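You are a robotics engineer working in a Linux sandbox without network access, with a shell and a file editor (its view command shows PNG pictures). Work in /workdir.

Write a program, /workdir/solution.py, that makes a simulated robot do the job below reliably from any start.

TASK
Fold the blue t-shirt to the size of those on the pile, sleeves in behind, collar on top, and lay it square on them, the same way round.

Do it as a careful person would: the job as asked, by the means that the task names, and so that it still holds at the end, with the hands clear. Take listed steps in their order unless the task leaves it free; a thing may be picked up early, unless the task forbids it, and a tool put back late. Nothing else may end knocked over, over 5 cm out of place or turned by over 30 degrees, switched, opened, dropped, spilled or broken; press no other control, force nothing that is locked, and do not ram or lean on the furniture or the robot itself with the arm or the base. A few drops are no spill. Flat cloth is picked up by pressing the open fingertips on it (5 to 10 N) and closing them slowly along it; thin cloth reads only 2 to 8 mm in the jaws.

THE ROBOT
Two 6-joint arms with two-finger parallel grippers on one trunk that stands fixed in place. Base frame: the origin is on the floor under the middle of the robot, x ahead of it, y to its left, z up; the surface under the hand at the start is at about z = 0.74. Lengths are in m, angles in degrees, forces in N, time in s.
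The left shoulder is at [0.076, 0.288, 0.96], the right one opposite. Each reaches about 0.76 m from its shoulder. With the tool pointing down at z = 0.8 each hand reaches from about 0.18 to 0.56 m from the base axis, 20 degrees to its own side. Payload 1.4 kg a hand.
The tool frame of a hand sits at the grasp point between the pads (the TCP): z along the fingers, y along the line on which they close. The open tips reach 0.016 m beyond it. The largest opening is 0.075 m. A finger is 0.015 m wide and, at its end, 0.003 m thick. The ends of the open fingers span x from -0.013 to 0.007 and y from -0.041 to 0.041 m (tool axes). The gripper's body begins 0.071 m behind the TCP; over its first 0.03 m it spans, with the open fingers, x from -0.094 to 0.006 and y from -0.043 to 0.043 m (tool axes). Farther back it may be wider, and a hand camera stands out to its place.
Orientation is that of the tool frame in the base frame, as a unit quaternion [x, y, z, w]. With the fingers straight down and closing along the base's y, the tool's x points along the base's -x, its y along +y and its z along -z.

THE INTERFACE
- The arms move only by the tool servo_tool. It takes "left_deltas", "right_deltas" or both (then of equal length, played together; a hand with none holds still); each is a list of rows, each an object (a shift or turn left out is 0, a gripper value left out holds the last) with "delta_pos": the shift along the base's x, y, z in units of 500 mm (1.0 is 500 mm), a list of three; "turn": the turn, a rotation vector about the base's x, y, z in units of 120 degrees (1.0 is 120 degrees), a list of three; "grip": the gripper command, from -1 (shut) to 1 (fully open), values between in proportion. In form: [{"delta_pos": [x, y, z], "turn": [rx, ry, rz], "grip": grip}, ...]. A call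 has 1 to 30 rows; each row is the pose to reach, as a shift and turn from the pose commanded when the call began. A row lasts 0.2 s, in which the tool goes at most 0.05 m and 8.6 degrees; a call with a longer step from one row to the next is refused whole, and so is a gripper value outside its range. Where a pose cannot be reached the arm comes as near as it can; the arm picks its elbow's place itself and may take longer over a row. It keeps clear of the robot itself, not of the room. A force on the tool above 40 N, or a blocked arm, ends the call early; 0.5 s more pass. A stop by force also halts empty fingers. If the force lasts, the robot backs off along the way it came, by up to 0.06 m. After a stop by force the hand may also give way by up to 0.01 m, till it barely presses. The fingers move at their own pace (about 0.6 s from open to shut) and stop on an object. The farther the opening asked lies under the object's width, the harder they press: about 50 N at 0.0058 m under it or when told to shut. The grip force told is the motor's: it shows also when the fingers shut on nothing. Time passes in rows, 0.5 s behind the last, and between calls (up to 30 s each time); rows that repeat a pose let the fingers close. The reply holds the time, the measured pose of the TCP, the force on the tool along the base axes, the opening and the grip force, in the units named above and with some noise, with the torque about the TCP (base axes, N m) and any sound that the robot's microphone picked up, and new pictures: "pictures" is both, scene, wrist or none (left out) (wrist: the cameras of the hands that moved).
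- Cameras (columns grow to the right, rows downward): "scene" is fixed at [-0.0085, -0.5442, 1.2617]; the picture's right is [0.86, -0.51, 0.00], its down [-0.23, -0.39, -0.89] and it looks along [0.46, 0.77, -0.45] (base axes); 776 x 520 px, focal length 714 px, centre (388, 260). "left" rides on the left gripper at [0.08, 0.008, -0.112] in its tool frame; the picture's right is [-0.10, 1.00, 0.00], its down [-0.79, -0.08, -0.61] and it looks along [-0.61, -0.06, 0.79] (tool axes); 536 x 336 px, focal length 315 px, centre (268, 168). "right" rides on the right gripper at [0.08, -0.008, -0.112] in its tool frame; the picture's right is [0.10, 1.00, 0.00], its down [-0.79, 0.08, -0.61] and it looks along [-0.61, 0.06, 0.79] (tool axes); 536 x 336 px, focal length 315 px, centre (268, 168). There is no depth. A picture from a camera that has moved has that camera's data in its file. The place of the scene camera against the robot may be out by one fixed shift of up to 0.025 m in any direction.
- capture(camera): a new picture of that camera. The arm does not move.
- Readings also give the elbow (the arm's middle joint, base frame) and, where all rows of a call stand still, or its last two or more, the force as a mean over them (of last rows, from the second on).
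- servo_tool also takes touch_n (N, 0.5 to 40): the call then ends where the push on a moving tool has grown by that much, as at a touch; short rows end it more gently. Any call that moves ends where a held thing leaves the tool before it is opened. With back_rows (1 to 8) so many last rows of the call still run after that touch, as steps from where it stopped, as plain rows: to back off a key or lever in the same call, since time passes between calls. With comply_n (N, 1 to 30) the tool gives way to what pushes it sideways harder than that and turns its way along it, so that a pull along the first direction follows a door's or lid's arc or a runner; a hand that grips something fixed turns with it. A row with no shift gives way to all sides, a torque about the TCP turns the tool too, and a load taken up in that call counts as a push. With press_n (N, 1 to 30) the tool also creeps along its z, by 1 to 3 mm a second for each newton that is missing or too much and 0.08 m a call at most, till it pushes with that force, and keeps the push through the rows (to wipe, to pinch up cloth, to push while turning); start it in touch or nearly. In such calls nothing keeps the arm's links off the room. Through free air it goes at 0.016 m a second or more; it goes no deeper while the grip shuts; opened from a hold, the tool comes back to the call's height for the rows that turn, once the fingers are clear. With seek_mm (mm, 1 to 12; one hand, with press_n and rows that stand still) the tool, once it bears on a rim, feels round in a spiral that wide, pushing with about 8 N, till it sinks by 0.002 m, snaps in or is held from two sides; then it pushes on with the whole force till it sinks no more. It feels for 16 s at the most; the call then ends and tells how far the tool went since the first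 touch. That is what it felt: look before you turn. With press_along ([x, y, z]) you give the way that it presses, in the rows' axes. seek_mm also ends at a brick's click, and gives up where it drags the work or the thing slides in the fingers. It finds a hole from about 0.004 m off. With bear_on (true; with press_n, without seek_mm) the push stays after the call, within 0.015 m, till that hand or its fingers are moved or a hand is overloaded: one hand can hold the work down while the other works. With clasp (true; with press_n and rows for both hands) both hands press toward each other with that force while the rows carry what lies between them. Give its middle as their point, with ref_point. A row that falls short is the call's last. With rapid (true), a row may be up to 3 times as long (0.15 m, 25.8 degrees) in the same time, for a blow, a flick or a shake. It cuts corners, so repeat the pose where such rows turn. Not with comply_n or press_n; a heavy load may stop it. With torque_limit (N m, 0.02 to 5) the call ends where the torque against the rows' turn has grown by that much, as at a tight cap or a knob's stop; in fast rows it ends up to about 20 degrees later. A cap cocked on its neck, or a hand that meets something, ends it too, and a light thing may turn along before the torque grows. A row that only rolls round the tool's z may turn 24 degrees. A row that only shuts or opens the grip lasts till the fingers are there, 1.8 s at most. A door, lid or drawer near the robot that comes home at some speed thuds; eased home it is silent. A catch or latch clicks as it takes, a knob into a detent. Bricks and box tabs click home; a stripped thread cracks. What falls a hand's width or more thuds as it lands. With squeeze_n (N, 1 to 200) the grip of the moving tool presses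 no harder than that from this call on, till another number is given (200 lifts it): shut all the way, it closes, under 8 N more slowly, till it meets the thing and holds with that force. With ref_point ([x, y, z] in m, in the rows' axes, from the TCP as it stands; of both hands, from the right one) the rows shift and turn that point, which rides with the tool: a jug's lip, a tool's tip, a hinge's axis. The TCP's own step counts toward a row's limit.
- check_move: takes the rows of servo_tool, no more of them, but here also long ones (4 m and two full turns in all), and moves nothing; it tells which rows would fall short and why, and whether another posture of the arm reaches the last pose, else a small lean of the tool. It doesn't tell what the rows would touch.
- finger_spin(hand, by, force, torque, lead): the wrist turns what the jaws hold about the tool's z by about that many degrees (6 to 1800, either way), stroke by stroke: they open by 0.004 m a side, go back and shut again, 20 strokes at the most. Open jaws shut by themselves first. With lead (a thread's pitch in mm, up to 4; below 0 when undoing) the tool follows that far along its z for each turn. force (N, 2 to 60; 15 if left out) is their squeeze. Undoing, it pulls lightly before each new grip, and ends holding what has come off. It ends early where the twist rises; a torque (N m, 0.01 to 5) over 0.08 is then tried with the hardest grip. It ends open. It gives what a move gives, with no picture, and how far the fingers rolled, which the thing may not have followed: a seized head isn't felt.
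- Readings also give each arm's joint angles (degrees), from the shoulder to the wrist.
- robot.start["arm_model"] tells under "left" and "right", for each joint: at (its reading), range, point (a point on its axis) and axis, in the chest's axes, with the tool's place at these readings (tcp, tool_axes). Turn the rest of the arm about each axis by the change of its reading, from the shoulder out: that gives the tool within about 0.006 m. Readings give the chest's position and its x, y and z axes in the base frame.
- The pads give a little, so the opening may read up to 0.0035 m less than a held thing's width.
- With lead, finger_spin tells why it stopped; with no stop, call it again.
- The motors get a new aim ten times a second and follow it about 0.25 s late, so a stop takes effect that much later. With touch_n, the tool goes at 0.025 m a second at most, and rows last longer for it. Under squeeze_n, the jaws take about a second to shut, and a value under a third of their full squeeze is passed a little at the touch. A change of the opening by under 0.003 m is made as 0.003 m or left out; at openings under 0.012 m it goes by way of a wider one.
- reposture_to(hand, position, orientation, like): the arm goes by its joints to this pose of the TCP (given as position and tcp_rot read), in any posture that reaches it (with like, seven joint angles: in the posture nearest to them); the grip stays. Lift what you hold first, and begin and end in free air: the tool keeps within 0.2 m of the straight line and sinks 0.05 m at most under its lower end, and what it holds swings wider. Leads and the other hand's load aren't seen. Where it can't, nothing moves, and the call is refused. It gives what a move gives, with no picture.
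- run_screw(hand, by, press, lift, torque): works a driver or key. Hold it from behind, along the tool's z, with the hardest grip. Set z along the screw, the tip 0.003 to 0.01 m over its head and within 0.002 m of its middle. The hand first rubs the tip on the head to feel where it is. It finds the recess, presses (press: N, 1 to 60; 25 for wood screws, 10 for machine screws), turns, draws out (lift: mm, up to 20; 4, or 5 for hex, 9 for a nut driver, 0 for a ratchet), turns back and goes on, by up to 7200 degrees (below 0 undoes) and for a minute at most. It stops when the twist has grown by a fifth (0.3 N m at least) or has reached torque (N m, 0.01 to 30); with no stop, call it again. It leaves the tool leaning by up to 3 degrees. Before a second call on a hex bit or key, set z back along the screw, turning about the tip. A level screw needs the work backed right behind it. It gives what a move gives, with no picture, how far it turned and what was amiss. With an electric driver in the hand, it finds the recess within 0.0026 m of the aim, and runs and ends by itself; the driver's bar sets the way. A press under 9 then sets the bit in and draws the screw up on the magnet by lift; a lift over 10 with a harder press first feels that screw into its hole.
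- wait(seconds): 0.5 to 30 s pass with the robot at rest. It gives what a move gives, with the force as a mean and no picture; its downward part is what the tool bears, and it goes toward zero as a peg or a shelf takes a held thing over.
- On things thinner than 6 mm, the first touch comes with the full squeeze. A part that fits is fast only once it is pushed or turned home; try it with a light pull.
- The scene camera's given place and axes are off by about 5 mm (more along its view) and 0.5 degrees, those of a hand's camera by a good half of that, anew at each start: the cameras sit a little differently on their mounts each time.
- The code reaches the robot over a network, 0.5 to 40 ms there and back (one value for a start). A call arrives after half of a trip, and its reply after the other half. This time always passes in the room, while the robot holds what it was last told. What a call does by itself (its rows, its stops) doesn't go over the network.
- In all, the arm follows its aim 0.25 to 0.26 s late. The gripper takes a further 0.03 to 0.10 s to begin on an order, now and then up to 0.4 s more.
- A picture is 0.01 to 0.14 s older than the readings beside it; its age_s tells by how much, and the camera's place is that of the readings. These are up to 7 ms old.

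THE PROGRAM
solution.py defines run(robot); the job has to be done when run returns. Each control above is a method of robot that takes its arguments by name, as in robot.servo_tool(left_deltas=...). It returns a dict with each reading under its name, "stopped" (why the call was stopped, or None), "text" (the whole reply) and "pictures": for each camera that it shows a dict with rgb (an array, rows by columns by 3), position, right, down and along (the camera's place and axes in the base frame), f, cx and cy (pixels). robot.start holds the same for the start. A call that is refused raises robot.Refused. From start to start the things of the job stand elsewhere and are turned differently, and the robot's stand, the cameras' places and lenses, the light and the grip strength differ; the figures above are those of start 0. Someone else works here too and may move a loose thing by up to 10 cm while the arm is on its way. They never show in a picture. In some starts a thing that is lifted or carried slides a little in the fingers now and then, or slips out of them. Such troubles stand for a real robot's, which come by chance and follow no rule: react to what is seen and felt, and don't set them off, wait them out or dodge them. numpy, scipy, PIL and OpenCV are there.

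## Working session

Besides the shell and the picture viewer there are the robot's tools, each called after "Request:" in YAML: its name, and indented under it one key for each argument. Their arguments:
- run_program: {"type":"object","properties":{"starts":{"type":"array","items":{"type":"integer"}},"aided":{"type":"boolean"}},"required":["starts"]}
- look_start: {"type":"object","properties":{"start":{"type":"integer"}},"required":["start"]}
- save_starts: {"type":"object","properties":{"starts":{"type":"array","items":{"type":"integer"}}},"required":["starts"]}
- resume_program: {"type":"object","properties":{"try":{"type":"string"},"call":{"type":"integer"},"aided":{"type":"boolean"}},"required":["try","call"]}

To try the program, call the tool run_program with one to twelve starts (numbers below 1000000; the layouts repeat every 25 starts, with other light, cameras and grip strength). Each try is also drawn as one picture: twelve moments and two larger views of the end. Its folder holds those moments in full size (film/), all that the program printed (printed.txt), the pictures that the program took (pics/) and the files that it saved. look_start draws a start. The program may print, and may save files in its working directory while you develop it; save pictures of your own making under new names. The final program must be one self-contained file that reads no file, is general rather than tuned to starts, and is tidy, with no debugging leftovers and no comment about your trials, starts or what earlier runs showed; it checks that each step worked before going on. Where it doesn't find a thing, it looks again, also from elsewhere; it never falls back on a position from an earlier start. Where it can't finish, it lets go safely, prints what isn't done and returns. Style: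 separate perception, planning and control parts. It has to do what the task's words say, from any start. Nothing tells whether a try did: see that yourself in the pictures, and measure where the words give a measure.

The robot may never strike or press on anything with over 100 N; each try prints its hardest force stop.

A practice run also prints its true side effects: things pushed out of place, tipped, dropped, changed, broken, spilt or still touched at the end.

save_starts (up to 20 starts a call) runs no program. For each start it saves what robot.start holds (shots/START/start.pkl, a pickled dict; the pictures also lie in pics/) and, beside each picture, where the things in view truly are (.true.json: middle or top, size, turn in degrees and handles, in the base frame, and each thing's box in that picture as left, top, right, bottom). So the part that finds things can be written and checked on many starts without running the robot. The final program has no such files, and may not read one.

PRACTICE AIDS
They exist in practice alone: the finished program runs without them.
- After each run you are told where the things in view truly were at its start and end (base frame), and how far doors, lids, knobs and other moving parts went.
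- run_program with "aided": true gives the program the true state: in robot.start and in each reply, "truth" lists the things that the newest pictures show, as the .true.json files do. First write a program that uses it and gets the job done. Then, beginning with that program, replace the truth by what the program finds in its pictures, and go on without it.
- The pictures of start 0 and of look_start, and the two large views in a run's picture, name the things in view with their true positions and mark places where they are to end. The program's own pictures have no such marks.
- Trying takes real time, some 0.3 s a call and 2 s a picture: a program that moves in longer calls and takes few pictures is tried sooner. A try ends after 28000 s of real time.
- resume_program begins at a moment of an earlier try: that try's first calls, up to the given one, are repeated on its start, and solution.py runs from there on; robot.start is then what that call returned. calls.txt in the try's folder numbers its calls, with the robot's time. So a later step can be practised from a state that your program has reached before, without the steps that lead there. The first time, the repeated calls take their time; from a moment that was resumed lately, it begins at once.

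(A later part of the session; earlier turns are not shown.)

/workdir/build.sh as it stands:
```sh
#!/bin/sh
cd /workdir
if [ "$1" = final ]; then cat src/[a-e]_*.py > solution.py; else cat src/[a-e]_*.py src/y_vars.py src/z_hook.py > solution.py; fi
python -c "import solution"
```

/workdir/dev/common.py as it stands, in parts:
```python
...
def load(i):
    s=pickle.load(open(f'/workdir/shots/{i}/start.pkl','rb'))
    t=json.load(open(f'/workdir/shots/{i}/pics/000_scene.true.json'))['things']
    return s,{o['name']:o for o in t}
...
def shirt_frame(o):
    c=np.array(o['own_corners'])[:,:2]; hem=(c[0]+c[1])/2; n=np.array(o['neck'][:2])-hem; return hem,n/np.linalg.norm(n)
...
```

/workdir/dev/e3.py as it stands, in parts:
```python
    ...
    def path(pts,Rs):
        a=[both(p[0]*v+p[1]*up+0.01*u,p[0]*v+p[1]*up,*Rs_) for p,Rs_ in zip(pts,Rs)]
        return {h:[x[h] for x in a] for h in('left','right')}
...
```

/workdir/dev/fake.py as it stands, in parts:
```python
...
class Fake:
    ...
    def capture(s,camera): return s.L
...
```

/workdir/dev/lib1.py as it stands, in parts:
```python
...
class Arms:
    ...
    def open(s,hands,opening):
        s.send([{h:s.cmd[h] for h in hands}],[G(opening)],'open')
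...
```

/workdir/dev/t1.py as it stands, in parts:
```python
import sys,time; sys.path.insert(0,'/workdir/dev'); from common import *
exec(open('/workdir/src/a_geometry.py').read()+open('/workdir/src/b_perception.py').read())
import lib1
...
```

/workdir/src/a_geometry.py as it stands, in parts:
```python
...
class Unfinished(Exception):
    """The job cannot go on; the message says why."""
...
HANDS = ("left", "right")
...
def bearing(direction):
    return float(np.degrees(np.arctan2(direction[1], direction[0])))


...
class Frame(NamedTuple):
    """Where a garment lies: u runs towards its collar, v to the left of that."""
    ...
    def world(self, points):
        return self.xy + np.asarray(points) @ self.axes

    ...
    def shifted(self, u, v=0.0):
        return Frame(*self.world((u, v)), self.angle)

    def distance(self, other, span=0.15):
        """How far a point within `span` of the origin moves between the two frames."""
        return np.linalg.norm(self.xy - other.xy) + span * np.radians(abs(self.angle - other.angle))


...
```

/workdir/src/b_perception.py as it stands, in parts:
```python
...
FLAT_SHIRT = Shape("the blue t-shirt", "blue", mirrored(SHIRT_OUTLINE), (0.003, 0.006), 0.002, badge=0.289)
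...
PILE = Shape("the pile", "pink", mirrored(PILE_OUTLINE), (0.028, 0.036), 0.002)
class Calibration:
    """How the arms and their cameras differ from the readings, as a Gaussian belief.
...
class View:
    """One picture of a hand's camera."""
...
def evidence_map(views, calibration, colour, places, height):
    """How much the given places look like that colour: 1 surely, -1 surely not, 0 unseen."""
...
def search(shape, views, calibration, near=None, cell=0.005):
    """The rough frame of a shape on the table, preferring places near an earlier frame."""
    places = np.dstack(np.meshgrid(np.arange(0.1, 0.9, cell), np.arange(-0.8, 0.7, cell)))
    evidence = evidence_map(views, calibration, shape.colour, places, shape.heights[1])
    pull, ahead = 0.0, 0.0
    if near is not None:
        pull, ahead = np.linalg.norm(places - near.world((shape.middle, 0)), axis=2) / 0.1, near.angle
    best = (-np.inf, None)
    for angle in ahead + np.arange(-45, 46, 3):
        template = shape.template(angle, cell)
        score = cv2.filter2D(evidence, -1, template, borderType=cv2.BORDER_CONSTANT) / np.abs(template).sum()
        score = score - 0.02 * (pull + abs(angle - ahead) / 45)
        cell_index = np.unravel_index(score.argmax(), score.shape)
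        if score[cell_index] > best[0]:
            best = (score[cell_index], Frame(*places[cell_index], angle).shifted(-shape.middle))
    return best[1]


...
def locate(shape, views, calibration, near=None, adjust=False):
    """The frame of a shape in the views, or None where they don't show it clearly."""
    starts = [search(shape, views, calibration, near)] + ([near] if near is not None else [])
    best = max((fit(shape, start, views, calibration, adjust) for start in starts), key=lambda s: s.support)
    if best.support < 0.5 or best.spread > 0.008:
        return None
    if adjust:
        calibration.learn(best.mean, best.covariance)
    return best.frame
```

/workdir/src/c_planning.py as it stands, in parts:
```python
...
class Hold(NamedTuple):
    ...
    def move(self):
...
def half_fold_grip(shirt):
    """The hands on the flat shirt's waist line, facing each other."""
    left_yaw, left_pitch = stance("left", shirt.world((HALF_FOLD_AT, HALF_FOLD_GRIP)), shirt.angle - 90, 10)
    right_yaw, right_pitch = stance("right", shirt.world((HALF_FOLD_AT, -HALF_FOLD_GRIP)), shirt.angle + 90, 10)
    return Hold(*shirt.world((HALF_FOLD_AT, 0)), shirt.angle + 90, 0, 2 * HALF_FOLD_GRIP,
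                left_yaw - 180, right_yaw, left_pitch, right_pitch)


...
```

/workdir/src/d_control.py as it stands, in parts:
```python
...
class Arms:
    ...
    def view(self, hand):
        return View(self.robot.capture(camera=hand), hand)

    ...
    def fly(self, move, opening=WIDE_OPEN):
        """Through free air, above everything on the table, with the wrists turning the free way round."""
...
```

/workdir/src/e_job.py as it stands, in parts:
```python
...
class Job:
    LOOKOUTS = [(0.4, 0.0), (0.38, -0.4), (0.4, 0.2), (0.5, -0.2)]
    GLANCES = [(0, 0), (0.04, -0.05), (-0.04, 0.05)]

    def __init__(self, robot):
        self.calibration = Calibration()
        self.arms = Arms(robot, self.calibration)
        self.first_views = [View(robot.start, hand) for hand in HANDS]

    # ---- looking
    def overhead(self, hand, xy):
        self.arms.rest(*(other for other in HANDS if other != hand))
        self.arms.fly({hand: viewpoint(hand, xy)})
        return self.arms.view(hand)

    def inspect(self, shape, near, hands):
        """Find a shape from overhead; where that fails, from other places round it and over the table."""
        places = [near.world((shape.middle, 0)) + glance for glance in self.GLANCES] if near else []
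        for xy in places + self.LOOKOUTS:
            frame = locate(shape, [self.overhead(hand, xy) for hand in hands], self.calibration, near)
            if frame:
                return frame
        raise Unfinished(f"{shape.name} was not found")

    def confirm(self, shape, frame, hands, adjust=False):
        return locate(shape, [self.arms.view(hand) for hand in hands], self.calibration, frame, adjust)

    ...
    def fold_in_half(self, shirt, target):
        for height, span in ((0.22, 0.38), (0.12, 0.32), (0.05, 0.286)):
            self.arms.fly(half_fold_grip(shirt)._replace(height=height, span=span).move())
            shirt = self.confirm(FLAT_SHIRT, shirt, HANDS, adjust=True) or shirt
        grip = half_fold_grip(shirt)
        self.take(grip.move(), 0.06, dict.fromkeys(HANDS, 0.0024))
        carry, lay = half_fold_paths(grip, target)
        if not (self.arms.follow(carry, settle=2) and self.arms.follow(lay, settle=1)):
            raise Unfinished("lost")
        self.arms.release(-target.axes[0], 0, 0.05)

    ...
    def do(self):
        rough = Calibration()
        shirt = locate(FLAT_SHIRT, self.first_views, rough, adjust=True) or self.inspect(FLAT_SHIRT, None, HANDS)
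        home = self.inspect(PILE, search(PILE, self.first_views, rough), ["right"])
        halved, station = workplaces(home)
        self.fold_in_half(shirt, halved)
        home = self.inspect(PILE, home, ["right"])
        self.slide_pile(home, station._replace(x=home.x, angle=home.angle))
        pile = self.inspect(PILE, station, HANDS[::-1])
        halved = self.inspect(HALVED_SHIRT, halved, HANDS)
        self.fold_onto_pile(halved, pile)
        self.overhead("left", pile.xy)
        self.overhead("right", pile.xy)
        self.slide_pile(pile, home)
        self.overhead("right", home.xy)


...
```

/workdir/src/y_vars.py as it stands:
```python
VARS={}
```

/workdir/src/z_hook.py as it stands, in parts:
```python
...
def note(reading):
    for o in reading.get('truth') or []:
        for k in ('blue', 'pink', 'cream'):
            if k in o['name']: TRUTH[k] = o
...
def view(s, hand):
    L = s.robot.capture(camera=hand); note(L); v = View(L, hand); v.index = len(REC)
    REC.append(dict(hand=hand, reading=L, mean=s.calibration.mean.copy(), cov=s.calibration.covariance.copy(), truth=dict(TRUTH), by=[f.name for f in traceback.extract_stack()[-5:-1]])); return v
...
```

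```bash
cd /workdir; python - <<'E'
s=open('src/d_control.py').read()
s=s.replace("return View(self.robot.capture(camera=hand), hand)","return View({**self.reading, \"pictures\": self.robot.capture(camera=hand)[\"pictures\"]}, hand)")
open('src/d_control.py','w').write(s)
s=open('src/z_hook.py').read()
s=s.replace("L = s.robot.capture(camera=hand); note(L);","L = s.robot.capture(camera=hand); note(L); L = {**s.reading, 'pictures': L['pictures']};")
open('src/z_hook.py','w').write(s)
s=open('src/b_perception.py').read()
s=s.replace("""    pull, ahead = 0.0, 0.0
""","""    evidence = np.maximum(evidence, 0.25 * evidence)      # the colour counts for more than its absence
    pull, ahead = 0.0, 0.0
""")
open('src/b_perception.py','w').write(s)
E
cat > dev/t2.py <<'E'
import sys,time; sys.path.insert(0,'/workdir/dev'); from common import *
exec(open('/workdir/src/a_geometry.py').read()+open('/workdir/src/b_perception.py').read())
np.set_printoptions(suppress=True,precision=1,linewidth=200)
E=[]
for i in list(range(25))+list(range(1000,1040)):
    s,t=load(i); t0=time.time()
    for h in HANDS:
        for o in json.load(open(f'/workdir/shots/{i}/pics/000_{h}.true.json'))['things']: t[o['name']]=o
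    o,n=shirt_frame(t['blue t-shirt']); T=Frame(*o,bearing(n))
    views=[View(s,h) for h in HANDS]; cal=Calibration()
    f=locate(FLAT_SHIRT,views,cal,adjust=True); E.append(T.shifted(.22).distance(f.shifted(.22))*1000)
    p=search(PILE,views,cal); P=t['folded pink t-shirt']['centre'][:2]
    print(i,((p.xy-P)*100).round(),p.angle,end=' | ')
print(); print(np.sort(E)[-8:])
E
python dev/t2.py
```

```text
0 [-0.  1.] 0.0 | 1 [-2.  1.] 0.0 | 2 [-1.  2.] 0.0 | 3 [-2.  2.] 0.0 | 4 [-2.  0.] 0.0 | 5 [1. 1.] 0.0 | 6 [-1.  1.] 0.0 | 7 [-0.  1.] 0.0 | 8 [-2.  0.] 0.0 | 9 [-0.  0.] 0.0 | 10 [-1.  1.] 0.0 | 11 [-3.  1.] 0.0 | 12 [-1.  1.] 0.0 | 13 [-2. -0.] 0.0 | 14 [-2. -0.] 0.0 | 15 [-0.  1.] 0.0 | 16 [-1.  0.] 0.0 | 17 [10. 46.] 18.0 | 18 [-1.  1.] 0.0 | 19 [22. 17.] -39.0 | 20 [20. 39.] -18.0 | 21 [-0.  1.] 0.0 | 22 [-2.  1.] 0.0 | 23 [-2.  2.] 0.0 | 24 [-2.  1.] 0.0 | 1000 [-1.  1.] 0.0 | 1001 [-2.  1.] 0.0 | 1002 [-2.  1.] 0.0 | 1003 [-2. -0.] 0.0 | 1004 [-2.  1.] 0.0 | 1005 [-2.  1.] 0.0 | 1006 [-0.  1.] 0.0 | 1007 [-1.  0.] 0.0 | 1008 [-1.  1.] 0.0 | 1009 [-1.  0.] 0.0 | 1010 [-2.  1.] 0.0 | 1011 [-2.  1.] 0.0 | 1012 [12. 37.] 18.0 | 1013 [-2.  0.] 0.0 | 1014 [-1. -0.] 0.0 | 1015 [-1.  1.] 0.0 | 1016 [-0. -0.] 0.0 | 1017 [-2.  0.] 0.0 | 1018 [-1.  2.] 0.0 | 1019 [12. 39.] -18.0 | 1020 [17. 70.] -6.0 | 1021 [-1.  1.] 0.0 | 1022 [-0.  1.] 0.0 | 1023 [-2.  1.] 0.0 | 1024 [-1.  1.] 0.0 | 1025 [-1.  2.] 0.0 | 1026 [-2.  1.] 0.0 | 1027 [-2.  2.] 0.0 | 1028 [3. 5.] 0.0 | 1029 [-2.  1.] 0.0 | 1030 [0. 0.] 0.0 | 1031 [-1.  1.] 0.0 | 1032 [0. 0.] 0.0 | 1033 [-1.  1.] 0.0 | 1034 [-2. -0.] 0.0 | 1035 [-1.  1.] 0.0 | 1036 [-2.  1.] 0.0 | 1037 [-2.  2.] 0.0 | 1038 [-2. -1.] 0.0 | 1039 [-3.  0.] 0.0 | 
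[12.4 13.4 14.4 15.3 15.8 16.5 17.9 41.3]
```

```bash
cd /workdir; python - <<'E'
s=open('src/b_perception.py').read()
s=s.replace("""    if best.support < 0.5 or best.spread > 0.008:
        return None
""","""    inside = best.frame.world(np.linspace(0.9 * shape.points + 0.1 * np.array([shape.middle, 0]), (shape.middle, 0), 8))
    colour = evidence_map(views, calibration, shape.colour, inside, shape.heights[1]).mean()
    if best.support < 0.5 or best.spread > 0.008 or colour < -0.1:
        return None
""")
open('src/b_perception.py','w').write(s)
s=open('src/e_job.py').read()
s=s.replace("""    def inspect(self, shape, near, hands):
        \"\"\"Find a shape from overhead; where that fails, from other places round it and over the table.\"\"\"
        places = [near.world((shape.middle, 0)) + glance for glance in self.GLANCES] if near else []
        for xy in places + self.LOOKOUTS:
""","""    def survey(self, shape):
        \"\"\"Find a shape roughly, before the arms are calibrated.\"\"\"
        frame = locate(shape, self.first_views, Calibration(), adjust=True)
        for xy in self.LOOKOUTS:
            if frame is None:
                frame = locate(shape, [self.overhead("right" if xy[1] <= 0 else "left", xy)], Calibration(), adjust=True)
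        if frame is None:
            raise Unfinished(f"{shape.name} was not found")
        return frame

    def inspect(self, shape, near, hands):
        \"\"\"Find a shape from overhead; where that fails, from other places round it and over the table.\"\"\"
        for xy in [near.world((shape.middle, 0)) + glance for glance in self.GLANCES] + self.LOOKOUTS:
""")
s=s.replace("""        rough = Calibration()
        shirt = locate(FLAT_SHIRT, self.first_views, rough, adjust=True) or self.inspect(FLAT_SHIRT, None, HANDS)
        home = self.inspect(PILE, search(PILE, self.first_views, rough), ["right"])
""","""        shirt, home = self.survey(FLAT_SHIRT), self.survey(PILE)
""").replace("LOOKOUTS = [(0.4, 0.0), (0.38, -0.4), (0.4, 0.2), (0.5, -0.2)]","LOOKOUTS = [(0.38, -0.45), (0.42, 0.0), (0.4, -0.25), (0.42, 0.2)]")
open('src/e_job.py','w').write(s)
s=open('dev/t2.py').read()
s=s.replace("p=search(PILE,views,cal);","p=locate(PILE,views,Calibration(),adjust=True);").replace("print(i,((p.xy-P)*100).round(),p.angle,end=' | ')","print(i,(((p.xy-P)*100).round(),round(p.angle)) if p else None,end=' | ')")
open('dev/t2.py','w').write(s)
E
python dev/t2.py | sed 's/array//g; s/  */ /g'; ./build.sh; python dev/fake.py 3 | head -1
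```

```text
0 (([-1., -0.]), -2) | 1 (([-1., 2.]), -1) | 2 (([0., 1.]), -1) | 3 (([1., 2.]), 3) | 4 (([-2., -0.]), 0) | 5 (([-1., -1.]), 1) | 6 (([1., 1.]), -2) | 7 (([-0., -1.]), 3) | 8 (([-1., 0.]), -2) | 9 (([-2., -1.]), -2) | 10 (([-0., 1.]), 0) | 11 (([-0., 2.]), -1) | 12 None | 13 (([-5., -0.]), -3) | 14 (([-2., 2.]), -2) | 15 (([-2., 0.]), -4) | 16 (([-1., -1.]), 0) | 17 None | 18 (([-1., 2.]), 3) | 19 None | 20 None | 21 None | 22 (([0., 0.]), -1) | 23 (([-0., 1.]), 0) | 24 (([-0., 0.]), -1) | 1000 (([-2., 0.]), -2) | 1001 (([-1., 1.]), -1) | 1002 (([-0., 1.]), -2) | 1003 (([2., 2.]), 0) | 1004 None | 1005 (([-2., -1.]), 1) | 1006 (([-1., 2.]), 1) | 1007 (([ 0., -1.]), 3) | 1008 (([-1., 0.]), -2) | 1009 (([-2., -1.]), -3) | 1010 (([-1., 1.]), 0) | 1011 (([-1., 1.]), 0) | 1012 None | 1013 (([-5., 0.]), -3) | 1014 (([0., 2.]), -2) | 1015 (([-2., -0.]), -4) | 1016 (([-1., -1.]), 0) | 1017 (([-4., -1.]), 0) | 1018 (([-1., 2.]), 2) | 1019 None | 1020 None | 1021 None | 1022 (([1., 0.]), 0) | 1023 (([-1., 1.]), 0) | 1024 (([ 0., -0.]), -1) | 1025 None | 1026 (([-2., 2.]), -1) | 1027 (([-0., 1.]), -1) | 1028 (([1., 2.]), 3) | 1029 (([-2., -0.]), 0) | 1030 (([-2., -1.]), 1) | 1031 (([-1., 2.]), 0) | 1032 (([ 0., -0.]), 3) | 1033 (([-1., 0.]), -2) | 1034 (([-3., -0.]), -2) | 1035 None | 1036 (([-1., 2.]), 0) | 1037 None | 1038 (([-6., 0.]), -2) | 1039 (([-1., 2.]), -1) | 
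[12.4 13.4 14.4 15.3 15.8 16.5 17.9 41.3]
3 50 calls [[0.41, 0.032, 50.0], [0.374, -0.15, 1.0]]
```

```bash
cd /workdir; python - <<'E'
s=open('src/e_job.py').read()
s=s.replace("""        for xy in [near.world((shape.middle, 0)) + glance for glance in self.GLANCES] + self.LOOKOUTS:
""","""        places = [near.world((shape.middle, 0)) + glance for glance in self.GLANCES] if near else []
        for xy in places + self.LOOKOUTS:
""")
s=s.replace("""        shirt, home = self.survey(FLAT_SHIRT), self.survey(PILE)
""","""        shirt = self.survey(FLAT_SHIRT)
        self.arms.fly(half_fold_grip(shirt)._replace(height=0.24, span=0.42).move())
        shirt = self.confirm(FLAT_SHIRT, shirt, HANDS, adjust=True) or shirt
        home = self.inspect(PILE, None, ["right"])
""").replace("((0.22, 0.38), (0.12, 0.32), (0.05, 0.286))","((0.15, 0.34), (0.05, 0.286))")
open('src/e_job.py','w').write(s)
E
./build.sh; python dev/fake.py 3 | head -1
```

```text
3 52 calls [[0.41, 0.032, 50.0], [0.374, -0.15, 1.0]]
```

Request:
run_program:
  starts: [4,13,53,15,1012,1034]
  aided: true

```text
start 4: the program ran to its end; ended at 137 s after 58 calls; force stops 0; side effects: tee pile was pushed out of place; tee is still touched; picture: runs/027_start4/film.png
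truly, at the start (base frame, m): blue t-shirt middle [0.426, 0.023, 0.742], its own corners (two of the hem, then the upper outer ends) [[0.194, 0.189, 0.742], [0.195, -0.144, 0.742], [0.541, -0.229, 0.743], [0.54, 0.276, 0.743]], the middle of its top edge [0.629, 0.023, 0.742], 100% lying open; folded pink t-shirt middle [0.327, -0.435, 0.771], turned -89.0 degrees; folded cream t-shirt middle [0.337, -0.431, 0.75], turned -91.0 degrees; leaf rest middle [0.325, 0.42, 0.746], turned -90.0 degrees; yellow beech leaf middle [0.367, 0.42, 0.753], turned -90.0 degrees
truly, at the end (base frame, m): blue t-shirt middle [0.282, 0.009, 0.984], its own corners (two of the hem, then the upper outer ends) [[0.322, 0.027, 0.964], [0.254, 0.073, 0.824], [0.226, 0.009, 0.778], [0.251, 0.057, 1.001]], the middle of its top edge [0.332, -0.038, 0.945], 11% lying open; folded pink t-shirt middle [0.329, -0.177, 0.771], turned -88.0 degrees; folded cream t-shirt middle [0.34, -0.175, 0.75], turned -88.0 degrees
EXC

start 13: the program ran to its end; ended at 221 s after 95 calls; force stops 0; side effects: none; picture: runs/027_start13/film.png
truly, at the start (base frame, m): blue t-shirt middle [0.505, 0.073, 0.742], its own corners (two of the hem, then the upper outer ends) [[0.252, 0.205, 0.742], [0.299, -0.124, 0.742], [0.654, -0.161, 0.743], [0.583, 0.339, 0.743]], the middle of its top edge [0.706, 0.102, 0.742], 100% lying open; folded pink t-shirt middle [0.427, -0.385, 0.771], turned -89.0 degrees; folded cream t-shirt middle [0.437, -0.38, 0.75], turned -91.0 degrees; green salal leaf middle [0.297, 0.47, 0.753], turned -90.0 degrees; red oak leaf middle [0.382, 0.47, 0.753], turned -90.0 degrees; leaf rest middle [0.424, 0.47, 0.746], turned -90.0 degrees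; yellow beech leaf middle [0.467, 0.47, 0.753], turned -90.0 degrees
truly, at the end (base frame, m): blue t-shirt middle [0.415, -0.39, 0.784], its own corners (two of the hem, then the upper outer ends) [[0.521, -0.375, 0.783], [0.5, -0.467, 0.773], [0.428, -0.421, 0.783], [0.422, -0.441, 0.788]], the middle of its top edge [0.532, -0.373, 0.789], 31% lying open; folded pink t-shirt middle [0.443, -0.37, 0.771], turned -91.0 degrees; folded cream t-shirt middle [0.452, -0.372, 0.75], turned -92.0 degrees; green salal leaf middle [0.297, 0.47, 0.753], turned -90.0 degrees; red oak leaf middle [0.382, 0.47, 0.753], turned -90.0 degrees; leaf rest middle [0.424, 0.47, 0.746], turned -90.0 degrees

start 53: the program ran to its end; ended at 186 s after 85 calls; force stops 0; side effects: none; picture: runs/027_start53/film.png
truly, at the start (base frame, m): blue t-shirt middle [0.513, 0.104, 0.742], its own corners (two of the hem, then the upper outer ends) [[0.233, 0.159, 0.742], [0.371, -0.144, 0.742], [0.722, -0.078, 0.743], [0.512, 0.381, 0.743]], the middle of its top edge [0.697, 0.188, 0.742], 100% lying open; folded pink t-shirt middle [0.377, -0.335, 0.771], turned -89.0 degrees; folded cream t-shirt middle [0.387, -0.331, 0.75], turned -91.0 degrees; red oak leaf middle [0.332, 0.52, 0.753], turned -90.0 degrees; leaf rest middle [0.375, 0.52, 0.746], turned -90.0 degrees; green salal leaf middle [0.247, 0.52, 0.753], turned -90.0 degrees; yellow beech leaf middle [0.417, 0.52, 0.753], turned -90.0 degrees; press lid middle [0.502, 0.52, 0.758], turned -90.0 degrees
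truly, at the end (base frame, m): blue t-shirt middle [0.329, -0.32, 0.791], its own corners (two of the hem, then the upper outer ends) [[0.418, -0.314, 0.783], [0.373, -0.316, 0.785], [0.374, -0.321, 0.783], [0.301, -0.368, 0.798]], the middle of its top edge [0.457, -0.297, 0.783], 31% lying open; folded pink t-shirt middle [0.373, -0.335, 0.771], turned -92.0 degrees; folded cream t-shirt middle [0.382, -0.335, 0.75], turned -93.0 degrees; green salal leaf middle [0.247, 0.52, 0.753], turned -90.0 degrees; red oak leaf middle [0.332, 0.52, 0.753], turned -90.0 degrees; leaf rest middle [0.375, 0.52, 0.746], turned -90.0 degrees

start 15: the program ran to its end; ended at 195 s after 80 calls; force stops 0; side effects: none; picture: runs/027_start15/film.png
truly, at the start (base frame, m): blue t-shirt middle [0.445, -0.135, 0.742], its own corners (two of the hem, then the upper outer ends) [[0.186, -0.016, 0.742], [0.25, -0.343, 0.742], [0.607, -0.36, 0.743], [0.508, 0.135, 0.743]], the middle of its top edge [0.644, -0.095, 0.742], 100% lying open; folded pink t-shirt middle [0.327, -0.535, 0.771], turned -89.0 degrees; folded cream t-shirt middle [0.337, -0.531, 0.75], turned -91.0 degrees; red oak leaf middle [0.282, 0.32, 0.753], turned -90.0 degrees; leaf rest middle [0.325, 0.32, 0.746], turned -90.0 degrees; yellow beech leaf middle [0.367, 0.32, 0.753], turned -90.0 degrees; green salal leaf middle [0.197, 0.32, 0.753], turned -90.0 degrees; press lid middle [0.452, 0.32, 0.758], turned -90.0 degrees
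truly, at the end (base frame, m): blue t-shirt middle [0.306, -0.518, 0.79], its own corners (two of the hem, then the upper outer ends) [[0.419, -0.505, 0.791], [0.394, -0.581, 0.783], [0.314, -0.522, 0.783], [0.328, -0.56, 0.787]], the middle of its top edge [0.418, -0.515, 0.794], 32% lying open; folded pink t-shirt middle [0.334, -0.525, 0.771], turned -91.0 degrees; red oak leaf middle [0.282, 0.32, 0.753], turned -90.0 degrees; green salal leaf middle [0.197, 0.32, 0.753], turned -90.0 degrees; leaf rest middle [0.325, 0.32, 0.746], turned -90.0 degrees; yellow beech leaf middle [0.367, 0.32, 0.753], turned -90.0 degrees; press lid middle [0.452, 0.32, 0.758], turned -90.0 degrees

start 1012: the program ran to its end; ended at 183 s after 79 calls; force stops 0; side effects: none; picture: runs/027_start1012/film.png
truly, at the start (base frame, m): blue t-shirt middle [0.417, -0.05, 0.742], its own corners (two of the hem, then the upper outer ends) [[0.173, 0.097, 0.742], [0.2, -0.235, 0.742], [0.552, -0.293, 0.743], [0.511, 0.21, 0.743]], the middle of its top edge [0.619, -0.034, 0.742], 100% lying open; folded pink t-shirt middle [0.327, -0.435, 0.771], turned -89.0 degrees; folded cream t-shirt middle [0.337, -0.431, 0.75], turned -91.0 degrees; leaf rest middle [0.325, 0.42, 0.746], turned -90.0 degrees; yellow beech leaf middle [0.367, 0.42, 0.753], turned -90.0 degrees; press lid middle [0.452, 0.42, 0.758], turned -90.0 degrees
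truly, at the end (base frame, m): blue t-shirt middle [0.304, -0.426, 0.783], its own corners (two of the hem, then the upper outer ends) [[0.407, -0.411, 0.783], [0.376, -0.523, 0.744], [0.305, -0.493, 0.785], [0.332, -0.453, 0.783]], the middle of its top edge [0.422, -0.42, 0.786], 34% lying open; folded pink t-shirt middle [0.339, -0.429, 0.771], turned -91.0 degrees; folded cream t-shirt middle [0.347, -0.423, 0.75], turned -93.0 degrees

start 1034: the program ran to its end; ended at 243 s after 95 calls; force stops 0; side effects: none; picture: runs/027_start1034/film.png
truly, at the start (base frame, m): blue t-shirt middle [0.457, 0.112, 0.742], its own corners (two of the hem, then the upper outer ends) [[0.218, 0.268, 0.742], [0.233, -0.064, 0.742], [0.583, -0.134, 0.743], [0.56, 0.37, 0.743]], the middle of its top edge [0.66, 0.122, 0.742], 100% lying open; folded pink t-shirt middle [0.377, -0.335, 0.771], turned -89.0 degrees; folded cream t-shirt middle [0.387, -0.33, 0.75], turned -91.0 degrees; leaf rest middle [0.374, 0.52, 0.746], turned -90.0 degrees; yellow beech leaf middle [0.417, 0.52, 0.753], turned -90.0 degrees; press lid middle [0.502, 0.52, 0.758], turned -90.0 degrees
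truly, at the end (base frame, m): blue t-shirt middle [0.367, -0.346, 0.79], its own corners (two of the hem, then the upper outer ends) [[0.485, -0.315, 0.784], [0.44, -0.376, 0.783], [0.369, -0.33, 0.783], [0.396, -0.381, 0.79]], the middle of its top edge [0.48, -0.352, 0.791], 30% lying open; folded pink t-shirt middle [0.387, -0.327, 0.771], turned -93.0 degrees; folded cream t-shirt middle [0.396, -0.332, 0.75], turned -93.0 degrees
```

```bash
cd /workdir; for s in 4 13 53 15 1012 1034; do echo == $s; grep -E "^LOC|cal |>>|Unfinished|Error|wall" runs/027_start$s/log.txt | sed 's/  */ /g; s/the //; s/t-shirt//' | cut -c1-150; done
```

```text
== 4
LOC blue  [-1, -1] ok (0.199 0.023 -1.9) sup 0.81 spread 1.2 err [ 4.2 -7.2] -1.9
 cal [ 0.9 0.1 0.2 -0.4 -0.2 -5.8] [-0.2 -0.1 0.3] [ 0.9 -1. 1. -1.1 -2.2 1.4] [ 0.3 0.1 -0. ]
LOC blue  [0, 1] ok (0.200 0.029 -1.4) sup 0.83 spread 0.8 err [5.7 0.8] -1.5
 cal [ 0.9 0.3 0.3 -0.6 -1.5 -5.6] [-0.5 0.1 0.6] [ 1. -0.6 1.3 -1.8 -1.6 1.2] [-0.6 0.2 0.7]
LOC pile [2] ok (0.337 -0.428 -1.0) sup 0.59 spread 2.5 err [9.7 6.7] -2.0
LOC blue  [3, 4] ok (0.197 0.027 -0.9) sup 0.80 spread 0.8 err [2.9 0.5] -1.0
 cal [ 1.1 -0.2 1.1 -0.8 -1.6 -6.1] [-0.5 -0.2 0.5] [ 0.9 -1.4 2.2 -2.3 -1.8 0.9] [-0.7 0.3 0.4]
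LOC blue  [5, 6] ok (0.196 0.025 -0.4) sup 0.90 spread 1.4 err [1.1 1.1] -0.4
 cal [ 1.2 -0.9 1.8 -1.3 -1.5 -6.6] [-0.6 -0.2 0.4] [ 1. -1.9 2.7 -2.9 -2. 0.8] [-0.8 0.3 0.2]
LOC pile [7] ok (0.334 -0.430 -0.4) sup 0.57 spread 2.7 err [7.4 4.7] -1.4
LOC pile [8] ok (0.332 -0.431 -1.1) sup 0.65 spread 2.9 err [5.1 3.9] -2.1
LOC pile [9, 10] NONE (0.329 -0.172 -0.3) sup 0.46 spread 2.4 err [0.2 5.3] -2.3
LOC pile [11, 12] ok (0.332 -0.187 2.5) sup 0.54 spread 2.9 err [ 2.6 -9.7] 0.5
LOC half-folded  [13, 14] ok (0.382 -0.037 50.3) sup 0.66 spread 4.5 neck [206.7 -12.2]
 >> left hand out of reach, approached as far as arm can: row 11 (row 11: the arm would meet the other arm; short by 0.015 m and 0.0 degrees)
 >> right hand out of reach, approached as far as arm can: row 5 (row 5: the arm would meet the other arm; short by 0.007 m and 5.0 degrees)
LOC half-folded  [15, 16] ok (0.379 -0.028 47.0) sup 0.77 spread 4.9 neck [201.9 -8.6]
 >> stopped in row 18 (left hand): held thing left the tool; the commanded pose is now the measured one
 raise Unfinished("lost")
<run_path>.Unfinished: lost
wall 264
== 13
LOC blue  [-1, -1] ok (0.272 0.034 6.5) sup 0.88 spread 0.9 err [ -4.8 -12.7] -1.7
 cal [ 0.5 1.6 -1.2 1.7 -0.9 0.4] [-0.2 0.2 0.6] [ 1.3 -1.6 0.8 -0.9 -2.4 -2.1] [ 0.1 -0.2 -0.9]
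LOC blue  [0, 1] ok (0.282 0.042 7.1) sup 0.82 spread 0.9 err [ 6.6 -3.3] -1.0
 cal [ 0.2 1.4 -1.2 1.7 -0.9 -0.8] [-0.1 -0.1 0.4] [ 1.7 -1.5 1.8 -2.7 -3.1 -2.3] [-0.3 0. 0.3]
LOC pile [2] NONE (0.438 -0.384 -0.4) sup 0.47 spread 5.8 err [11.2 0.8] -1.4
LOC pile [3] NONE (0.473 0.126 0.3) sup 0.10 spread 27.4 err [ 46. 510.9] -0.7
LOC pile [4] ok (0.435 -0.389 0.9) sup 0.73 spread 2.4 err [ 7.7 -3.6] -0.1
LOC blue  [5, 6] ok (0.280 0.040 7.8) sup 0.81 spread 0.9 err [ 3.9 -2.7] -0.3
 cal [ 0.5 1.1 -1.1 2. -0.8 -1.2] [-0.1 0.1 0.3] [ 1.8 -1.7 2.3 -3.1 -3.1 -2.9] [-0.4 0.2 0.1]
LOC blue  [7, 8] ok (0.279 0.038 9.2) sup 0.86 spread 1.4 err [3.3 1.2] 1.0
 cal [ 0.9 0.9 -0.9 2.1 -0.9 -1.7] [-0.2 0.3 0.4] [ 1.9 -2.2 2.9 -3.7 -3.1 -3.4] [-0.4 0.6 0. ]
LOC pile [9] ok (0.437 -0.381 1.3) sup 0.59 spread 2.8 err [9.9 4.2] 0.3
LOC pile [10] ok (0.432 -0.378 0.4) sup 0.65 spread 2.8 err [5. 7.2] -0.6
LOC pile [11, 12] NONE (0.423 -0.202 6.5) sup 0.34 spread 2.5 err [ -3.6 -11.8] 4.5
LOC pile [13, 14] NONE (0.421 -0.207 4.4) sup 0.44 spread 2.9 err [ -5.8 -17.4] 2.4
LOC pile [15, 16] NONE (0.421 -0.206 5.0) sup 0.50 spread 1.9 err [ -5.7 -15.6] 3.0
LOC pile [17, 18] ok (0.424 -0.210 7.3) sup 0.56 spread 2.6 err [ -2.6 -20.4] 5.3
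LOC half-folded  [19, 20] ok (0.364 0.073 34.2) sup 0.89 spread 3.8 neck [211.4 2.7]
LOC half-folded  [21, 22] ok (0.365 0.075 34.5) sup 0.76 spread 5.5 neck [208.9 0.5]
LOC pile [23, 24] NONE (0.879 -0.033 7.2) sup 0.38 spread 7.1 err [452. 157.] 5.2
LOC pile [27] NONE (0.431 -0.197 5.2) sup 0.42 spread 4.6 err [ 4.3 -6.8] 3.2
wall 431
== 53
LOC blue  [-1, -1] ok (0.299 0.014 22.5) sup 0.90 spread 1.2 err [-0.5 -0.9] -2.1
 cal [ 0.6 -4.2 3.3 -4.4 -2.1 2.1] [ 0.2 -0. -1.4] [-0.9 1.4 -1.1 1.5 0.4 4.6] [-0.2 -0.1 0.4]
LOC blue  [0, 1] ok (0.298 0.015 21.8) sup 0.84 spread 1.1 err [-0.9 -2.2] -2.7
 cal [ 1.1 -3.7 3.7 -5.3 -2.6 3.6] [ 0.1 0.3 -0.5] [-0.5 0.4 -1.2 2.5 -0.3 5.2] [-0.2 0. -0.8]
LOC pile [2] NONE (0.365 -0.338 -3.1) sup 0.42 spread 32.4 err [-11.9 -3.1] -4.1
LOC pile [3] NONE (0.473 0.100 -21.3) sup 0.11 spread 18.8 err [ 95.5 434.7] -22.3
LOC pile [4] ok (0.375 -0.335 -0.1) sup 0.79 spread 2.2 err [-2.2 -0.3] -1.1
LOC blue  [5, 6] ok (0.306 0.010 22.5) sup 0.83 spread 1.0 err [ 5. -7.3] -2.1
 cal [ 0.7 -3.6 4. -6.3 -2.6 2.5] [-0.4 -0.1 -0.1] [-0.4 0.4 -0.9 1.5 -0.6 5.9] [-0.4 -0.4 -0.1]
LOC blue  [7, 8] ok (0.306 0.011 22.3) sup 0.93 spread 1.4 err [ 5.2 -7.3] -2.2
 cal [ 0.6 -4. 5. -7.1 -2.3 2.2] [-0.5 -0.4 -0.7] [-1.1 0.7 -1.2 1.7 -0.1 5.5] [-0.6 -0.9 0.1]
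 >> stopped in row 7 (left hand): held thing left the tool; the commanded pose is now the measured one
LOC pile [9] ok (0.386 -0.340 -3.0) sup 0.55 spread 2.9 err [ 8.7 -5. ] -4.0
LOC pile [10] ok (0.374 -0.339 -3.1) sup 0.65 spread 2.8 err [-3.1 -3.9] -4.1
LOC pile [11, 12] ok (0.388 -0.149 -2.0) sup 0.55 spread 2.0 err [9.8 5. ] -3.0
LOC half-folded  [13, 14] ok (0.398 0.039 47.8) sup 0.66 spread 4.7 neck [193.3 25.8]
LOC half-folded  [15, 16] NONE (0.396 0.024 58.3) sup 0.90 spread 8.0 neck [209.4 -3.4]
LOC pile [17, 18] NONE (0.368 -0.154 -1.0) sup 0.30 spread 7.4 err [-10.3 -0.5] -2.0
LOC pile [21] NONE (0.394 -0.139 -2.1) sup 0.28 spread 5.9 err [15.6 15.2] -3.1
wall 509
== 15
LOC blue  [-1, -1] ok (0.217 -0.183 11.7) sup 0.87 spread 1.2 err [-1.4 -0.9] 0.5
 cal [ 0.1 2.1 -1.7 2.1 1.1 -3.3] [-0.4 -0.1 0.6] [ 1.1 -0.1 -0. 0.2 -0.8 -6.1] [ 0.3 0. -0. ]
LOC blue  [0, 1] ok (0.218 -0.178 11.0) sup 0.83 spread 0.9 err [0.7 0.7] -0.2
 cal [-0. 1.9 -1. 1.3 1.5 -2.2] [0.5 0.3 1.1] [ 0.5 0.2 -0.2 0.2 -0.3 -5.5] [ 0.4 0.3 -0. ]
LOC pile [2] ok (0.331 -0.535 0.5) sup 0.60 spread 3.2 err [4.3 0.2] -0.5
LOC blue  [3, 4] ok (0.216 -0.176 10.7) sup 0.80 spread 0.8 err [-1.3 1.7] -0.5
 cal [ 0.3 1.5 -0.5 1.2 1.4 -1.8] [0.3 0.4 0.5] [ 0.4 -0.4 0.5 0.1 -0.4 -5.2] [0.4 0.3 0.1]
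LOC blue  [5, 6] ok (0.215 -0.175 10.5) sup 0.89 spread 1.5 err [-2.5 2.2] -0.7
 cal [ 0.3 0.8 0.1 0.7 1.6 -1.8] [0.1 0.4 0.6] [ 0.5 -0.8 1. -0.3 -0.4 -5. ] [ 0.3 0.3 -0.1]
LOC pile [7] ok (0.329 -0.531 -1.0) sup 0.60 spread 3.4 err [1.7 3.5] -2.0
LOC pile [8] ok (0.326 -0.541 -0.7) sup 0.65 spread 3.1 err [-0.5 -6.4] -1.7
LOC pile [9, 10] NONE (0.322 -0.167 -2.4) sup 0.39 spread 2.7 err [-12. 7.5] -2.4
LOC pile [11, 12] ok (0.325 -0.176 -0.3) sup 0.55 spread 2.7 err [-9.4 -1.2] -0.3
LOC half-folded  [13, 14] ok (0.387 -0.054 48.6) sup 0.75 spread 3.7 neck [211. -9.8]
 >> left hand out of reach, approached as far as arm can: row 7 (row 7: the arm would meet the other arm; short by 0.034 m and 6.0 degrees)
 >> left hand out of reach, approached as far as arm can: row 2 (row 2: the arm would meet the other arm; short by 0.007 m and 1.0 degrees)
 >> right hand out of reach, approached as far as arm can: row 2 (row 2: the arm would meet the other arm; short by 0.009 m and 6.0 degrees)
LOC half-folded  [15, 16] ok (0.383 -0.050 48.4) sup 0.77 spread 3.8 neck [210.7 -14.6]
 >> left hand out of reach, approached as far as arm can: row 1 (row 1: the arm would meet the other arm; short by 0.012 m and 1.0 degrees)
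LOC pile [17, 18] NONE (0.723 -0.047 -22.4) sup 0.14 spread 5.8 err [389.4 127.6] -22.4
LOC pile [21] NONE (0.344 -0.171 17.8) sup 0.15 spread 5.0 err [9.5 4. ] 17.8
wall 572
== 1012
LOC blue  [-1, -1] ok (0.186 -0.075 5.0) sup 0.80 spread 1.3 err [-1.4 -4.1] 0.4
 cal [ 0.2 2.5 -2. 3.2 1.2 -2.3] [-0.3 0.6 0.9] [ 0.8 0.1 -1. 1.8 -2. -0.9] [ 0.3 -0.6 -0.7]
LOC blue  [0, 1] ok (0.191 -0.070 4.6) sup 0.80 spread 0.9 err [ 4.2 -1.3] 0.0
 cal [ 0.1 2.1 -1.1 1.9 1.3 -1.9] [0.8 0.2 1.2] [ 0.3 0.4 -0.6 0.9 -1.2 -1.6] [ 0.6 0.1 -0.2]
LOC pile [2] ok (0.332 -0.434 0.2) sup 0.57 spread 2.3 err [5.1 0.8] -0.8
LOC blue  [3, 4] ok (0.184 -0.070 4.7) sup 0.80 spread 0.8 err [-2.2 -0.7] 0.1
 cal [ 0.4 1.7 -0.6 2. 1.1 -1.7] [0.6 0.2 0.5] [ 0.2 -0.4 0.3 0.9 -1.2 -1.6] [ 0.5 0. -0.5]
LOC blue  [5, 6] ok (0.180 -0.070 4.9) sup 0.89 spread 1.4 err [-6.9 1.1] 0.3
 cal [ 0.5 1. 0.2 1.7 1.1 -1.7] [0.4 0.4 0.4] [ 0.4 -1.5 1.8 0. -1.3 -1.3] [ 0.3 0.1 -1.1]
LOC pile [7] ok (0.325 -0.432 0.1) sup 0.61 spread 2.7 err [-1.8 2.9] -0.9
LOC pile [8] ok (0.321 -0.436 -0.6) sup 0.65 spread 3.0 err [-5.8 -0.6] -1.6
LOC pile [9, 10] NONE (0.313 -0.172 0.2) sup 0.47 spread 2.3 err [-15.6 4.1] -0.8
LOC pile [11, 12] ok (0.315 -0.185 1.4) sup 0.51 spread 2.9 err [-14.4 -8.7] 0.4
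LOC half-folded  [13, 14] ok (0.390 -0.052 46.3) sup 0.85 spread 3.5 neck [220.9 -8.4]
 >> left hand out of reach, approached as far as arm can: row 4 (row 4: the arm would meet the other arm; short by 0.019 m and 3.0 degrees)
 >> left hand out of reach, approached as far as arm can: row 2 (row 2: the arm would meet the other arm; short by 0.009 m and 2.0 degrees)
LOC half-folded  [15, 16] ok (0.390 -0.047 45.3) sup 0.85 spread 4.0 neck [217.7 -7.8]
LOC pile [17, 18] NONE (0.756 -0.035 -20.9) sup 0.19 spread 6.3 err [426.8 141.2] -21.9
LOC pile [21] NONE (0.326 -0.207 -4.5) sup 0.15 spread 13.9 err [ -3.5 -31.4] -5.5
wall 484
== 1034
LOC blue  [-1, -1] ok (0.251 0.108 -2.4) sup 0.75 spread 1.1 err [ 24.5 -14.1] -5.0
 cal [-0.8 0.2 -0.6 0.9 0.7 1.4] [ 0.3 -0.4 -0.4] [-0. -1.5 0.9 -1.8 -0.2 1.2] [-0.3 0.4 -0.8]
LOC blue  [0, 1] ok (0.229 0.103 2.2) sup 0.85 spread 0.9 err [ 3.7 -0.6] -0.4
 cal [-0.2 2. -2.3 3.2 -0.6 1.7] [-0.2 -0. -0.1] [ 0.5 -1.2 0.6 -0.9 -0.1 -3.1] [-0.4 -0.2 -0.7]
LOC pile [2] NONE (0.365 -0.332 -1.4) sup 0.42 spread 32.4 err [-11.9 2.8] -2.4
LOC pile [3] NONE (0.443 0.135 -10.9) sup 0.07 spread 44.8 err [ 65.9 470.2] -11.9
LOC pile [4] ok (0.385 -0.340 1.9) sup 0.62 spread 3.1 err [ 7.6 -5.1] 0.9
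LOC blue  [5, 6] ok (0.227 0.101 2.7) sup 0.74 spread 0.8 err [ 1.8 -0.7] 0.1
 cal [-0. 1.8 -2.1 3.3 -0.6 1.3] [ 0.1 0.4 -0. ] [ 0.2 -1.5 1.1 -1.2 0.1 -3.8] [-0.1 -0.2 -0.8]
LOC blue  [7, 8] ok (0.225 0.100 3.7) sup 0.87 spread 1.5 err [-0.2 1.8] 1.0
 cal [ 0.2 1.5 -1.6 3.3 -0.7 1.1] [ 0.1 0.5 -0.2] [ 0.3 -2.1 2. -1.7 0.1 -4. ] [-0.1 -0. -1.1]
 >> left hand out of reach, approached as far as arm can: row 6 (row 6: the arm would meet the robot's body; short by 0.007 m and 0.0 degrees)
LOC pile [9] ok (0.381 -0.335 1.0) sup 0.59 spread 3.1 err [4.4 0.3] -0.0
LOC pile [10] NONE (0.376 -0.328 0.4) sup 0.33 spread 5.7 err [-1.1 7.4] -0.6
LOC pile [11, 12] NONE (0.369 -0.180 8.0) sup 0.34 spread 2.6 err [-10.5 -14.5] 7.0
LOC pile [13, 14] NONE (0.363 -0.180 1.4) sup 0.42 spread 3.4 err [-16.8 -14.8] 0.4
LOC pile [15, 16] NONE (0.374 -0.180 4.9) sup 0.46 spread 2.0 err [ -5.5 -14.8] 3.9
LOC pile [17, 18] ok (0.364 -0.178 -1.6) sup 0.53 spread 4.5 err [-15.9 -13. ] -2.6
LOC half-folded  [19, 20] ok (0.390 0.001 49.5) sup 0.73 spread 3.7 neck [216.9 -14.3]
LOC half-folded  [21, 22] ok (0.392 0.014 43.8) sup 0.70 spread 5.1 neck [207.2 -0.8]
LOC pile [23, 24] NONE (0.752 -0.051 -28.6) sup 0.17 spread 6.1 err [372.5 113.7] -29.6
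LOC pile [27] NONE (0.380 -0.170 3.0) sup 0.47 spread 4.0 err [ 0.2 -5.2] 2.0
wall 501
```

```bash
cd /workdir; for s in 4 53; do echo == $s; grep -E "take|fold_onto_pile \||fold_in_half \|" runs/027_start$s/log.txt | cut -c1-190; done
```

```text
== 4
#6 t=18 fold_in_half.take.pinch | l [419. 167. 24.] e[ 2. -0. 3.] Fz 1.0 gap 0.0600 0N | r [ 416. -118. 24.] e[1. 1. 3.] Fz -0.3 gap 0.0600 0N
#7 t=21 fold_in_half.take.pinch | l [417. 167. 1.] e[14. -5. 17.] Fz 8.0 gap 0.0600 0N | r [ 416. -119. 4.] e[15. 6. 20.] Fz 9.3 gap 0.0600 0N
#8 t=23 fold_in_half.take.pinch | l [418. 167. 1.] e[15. -6. 16.] Fz 8.7 gap 0.0036 46N | r [ 416. -119. 4.] e[16. 7. 20.] Fz 9.3 gap 0.0037 44N
#9 t=24 take.pinch.grip | l [418. 167. 1.] e[15. -6. 16.] Fz 8.2 gap 0.0036 46N | r [ 416. -119. 4.] e[16. 7. 20.] Fz 9.3 gap 0.0037 44N
#10 t=25 take.pinch.grip | l [418. 167. 1.] e[15. -6. 16.] Fz 7.9 gap 0.0036 47N | r [ 416. -119. 4.] e[16. 7. 20.] Fz 8.8 gap 0.0037 44N
#11 t=30 _run_module_as_main._run_code.fold_in_half | l [424. 245. 239.] e[ 0. -3. -1.] Fz -2.7 gap 0.0036 46N | r [643. 59. 235.] e[-3. -1. -4.] Fz -2.1 gap 0.0037 44N
#12 t=33 _run_module_as_main._run_code.fold_in_half | l [292. 87. 24.] e[ 4. -1. 2.] Fz 0.5 gap 0.0036 46N | r [512. -96. 24.] e[0. 5. 2.] Fz 0.5 gap 0.0037 44N
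#36 t=120 fold_onto_pile.take.pinch | l [449. 132. 22.] e[ 25. -23. -3.] Fz 2.4 gap 0.0646 0N | r [316. 56. 29.] e[-9. 21. 2.] Fz -2.6 gap 0.0649 0N
#37 t=123 fold_onto_pile.take.pinch | l [449. 132. 5.] e[ 37. -28. 18.] Fz 12.6 gap 0.0646 0N | r [315. 56. 14.] e[ 6. 41. 31.] Fz 8.2 gap 0.0648 0N
#38 t=131 fold_onto_pile.take.pinch | l [447. 135. 3.] e[ 35. -26. 15.] Fz 11.5 gap 0.0071 8N | r [312. 61. 12.] e[ 4. 45. 28.] Fz 6.8 gap 0.0088 7N
#39 t=132 take.pinch.grip | l [447. 135. 3.] e[ 35. -26. 15.] Fz 11.9 gap 0.0071 8N | r [312. 61. 12.] e[ 4. 45. 28.] Fz 6.7 gap 0.0088 7N
#40 t=133 take.pinch.grip | l [447. 135. 3.] e[ 35. -26. 15.] Fz 11.7 gap 0.0071 8N | r [312. 61. 12.] e[ 4. 45. 28.] Fz 6.4 gap 0.0088 7N
#41 t=137 _run_module_as_main._run_code.fold_onto_pile | l [445. 39. 353.] e[0. 0. 0.] Fz -0.9 gap 0.0000 33N | r [285. 3. 390.] e[0. 0. 0.] Fz -0.4 gap 0.0051 42N
== 53
#8 t=26 fold_in_half.take.pinch | l [455. 228. 23.] e[1. 1. 2.] Fz 0.4 gap 0.0600 0N | r [567. -38. 28.] e[ 3. -0. 5.] Fz 0.7 gap 0.0600 0N
#9 t=29 fold_in_half.take.pinch | l [455. 228. 7.] e[15. -2. 23.] Fz 10.4 gap 0.0600 0N | r [566. -39. 4.] e[21. 10. 39.] Fz 8.0 gap 0.0598 0N
#10 t=38 fold_in_half.take.pinch | l [457. 228. 8.] e[0. 0. 0.] Fz 0.7 gap 0.0076 0N | r [555. -34. 8.] e[0. 0. 0.] Fz 0.9 gap 0.0073 0N
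#11 t=39 fold_in_half.take.pinch | l [457. 228. 7.] e[17. -2. 23.] Fz 12.3 gap 0.0076 1N | r [556. -36. 3.] e[12. 13. 38.] Fz 9.2 gap 0.0076 1N
#12 t=40 take.pinch.grip | l [457. 228. 7.] e[17. -2. 23.] Fz 11.4 gap 0.0032 39N | r [556. -35. 3.] e[12. 14. 38.] Fz 9.7 gap 0.0030 39N
#13 t=41 take.pinch.grip | l [457. 228. 7.] e[17. -2. 23.] Fz 11.3 gap 0.0032 40N | r [556. -35. 3.] e[12. 14. 38.] Fz 9.7 gap 0.0030 39N
#14 t=45 _run_module_as_main._run_code.fold_in_half | l [435. 283. 237.] e[ 2. -4. -3.] Fz 1.2 gap 0.0032 39N | r [651. 99. 233.] e[-6. -0. -7.] Fz -1.2 gap 0.0030 38N
#15 t=49 _run_module_as_main._run_code.fold_in_half | l [301. 126. 23.] e[ 3. -0. 1.] Fz 1.4 gap 0.0032 39N | r [523. -57. 21.] e[ 1. 4. -1.] Fz 0.5 gap 0.0029 38N
#35 t=112 fold_onto_pile.take.pinch | l [448. 231. 25.] e[1. 2. 2.] Fz 2.6 gap 0.0650 0N | r [346. 115. 27.] e[ 1. -0. 1.] Fz 0.8 gap 0.0650 0N
#36 t=116 fold_onto_pile.take.pinch | l [448. 231. 8.] e[13. -1. 21.] Fz 9.9 gap 0.0648 0N | r [346. 116. 9.] e[15. 24. 35.] Fz 11.5 gap 0.0650 0N
#37 t=124 fold_onto_pile.take.pinch | l [457. 222. 8.] e[ 22. -10. 20.] Fz 8.5 gap 0.0032 50N | r [348. 119. 9.] e[17. 27. 35.] Fz 11.4 gap 0.0083 10N
#38 t=125 take.pinch.grip | l [457. 222. 8.] e[ 22. -10. 20.] Fz 8.6 gap 0.0032 50N | r [348. 119. 9.] e[17. 27. 35.] Fz 10.9 gap 0.0083 10N
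#39 t=125 take.pinch.grip | l [457. 222. 8.] e[ 22. -10. 20.] Fz 8.9 gap 0.0032 50N | r [348. 119. 9.] e[17. 27. 35.] Fz 10.7 gap 0.0083 10N
#40 t=128 fold_onto_pile.take.grip | l [454. 226. 8.] e[19. -6. 20.] Fz 9.0 gap 0.0203 0N
#41 t=129 _run_code.fold_onto_pile.take | l [445. 230. 28.] e[-3. 1. -4.] Fz -1.3 gap 0.0203 0N
#42 t=130 fold_onto_pile.take.pinch | l [450. 230. 25.] e[2. 1. 2.] Fz 1.4 gap 0.0650 0N
#43 t=133 fold_onto_pile.take.pinch | l [448. 229. 8.] e[16. -3. 23.] Fz 11.5 gap 0.0648 0N
#44 t=136 fold_onto_pile.take.pinch | l [456. 220. 8.] e[ 23. -12. 22.] Fz 9.0 gap 0.0037 37N
#45 t=137 take.pinch.grip | l [456. 220. 8.] e[ 23. -12. 22.] Fz 10.0 gap 0.0037 37N
#46 t=138 take.pinch.grip | l [456. 220. 8.] e[ 23. -12. 22.] Fz 9.7 gap 0.0037 37N
#47 t=145 _run_module_as_main._run_code.fold_onto_pile | l [ 452. -115. 369.] e[-3. 3. -2.] Fz -0.3 gap 0.0036 38N | r [ 300. -116. 397.] e[ 3. -2. -5.] Fz 0.8 gap 0.0076 7N
#48 t=145 _run_module_as_main._run_code.fold_onto_pile | l [ 452. -115. 369.] e[-3. 3. -2.] Fz -0.0 gap 0.0036 38N | r [ 300. -116. 397.] e[ 3. -2. -5.] Fz 0.3 gap 0.0076 7N
#49 t=152 _run_module_as_main._run_code.fold_onto_pile | l [453. -93. 72.] e[-2. -5. 4.] Fz 1.0 gap 0.0036 38N | r [298. -86. 65.] e[-1. -2. -3.] Fz -0.2 gap 0.0076 7N
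```

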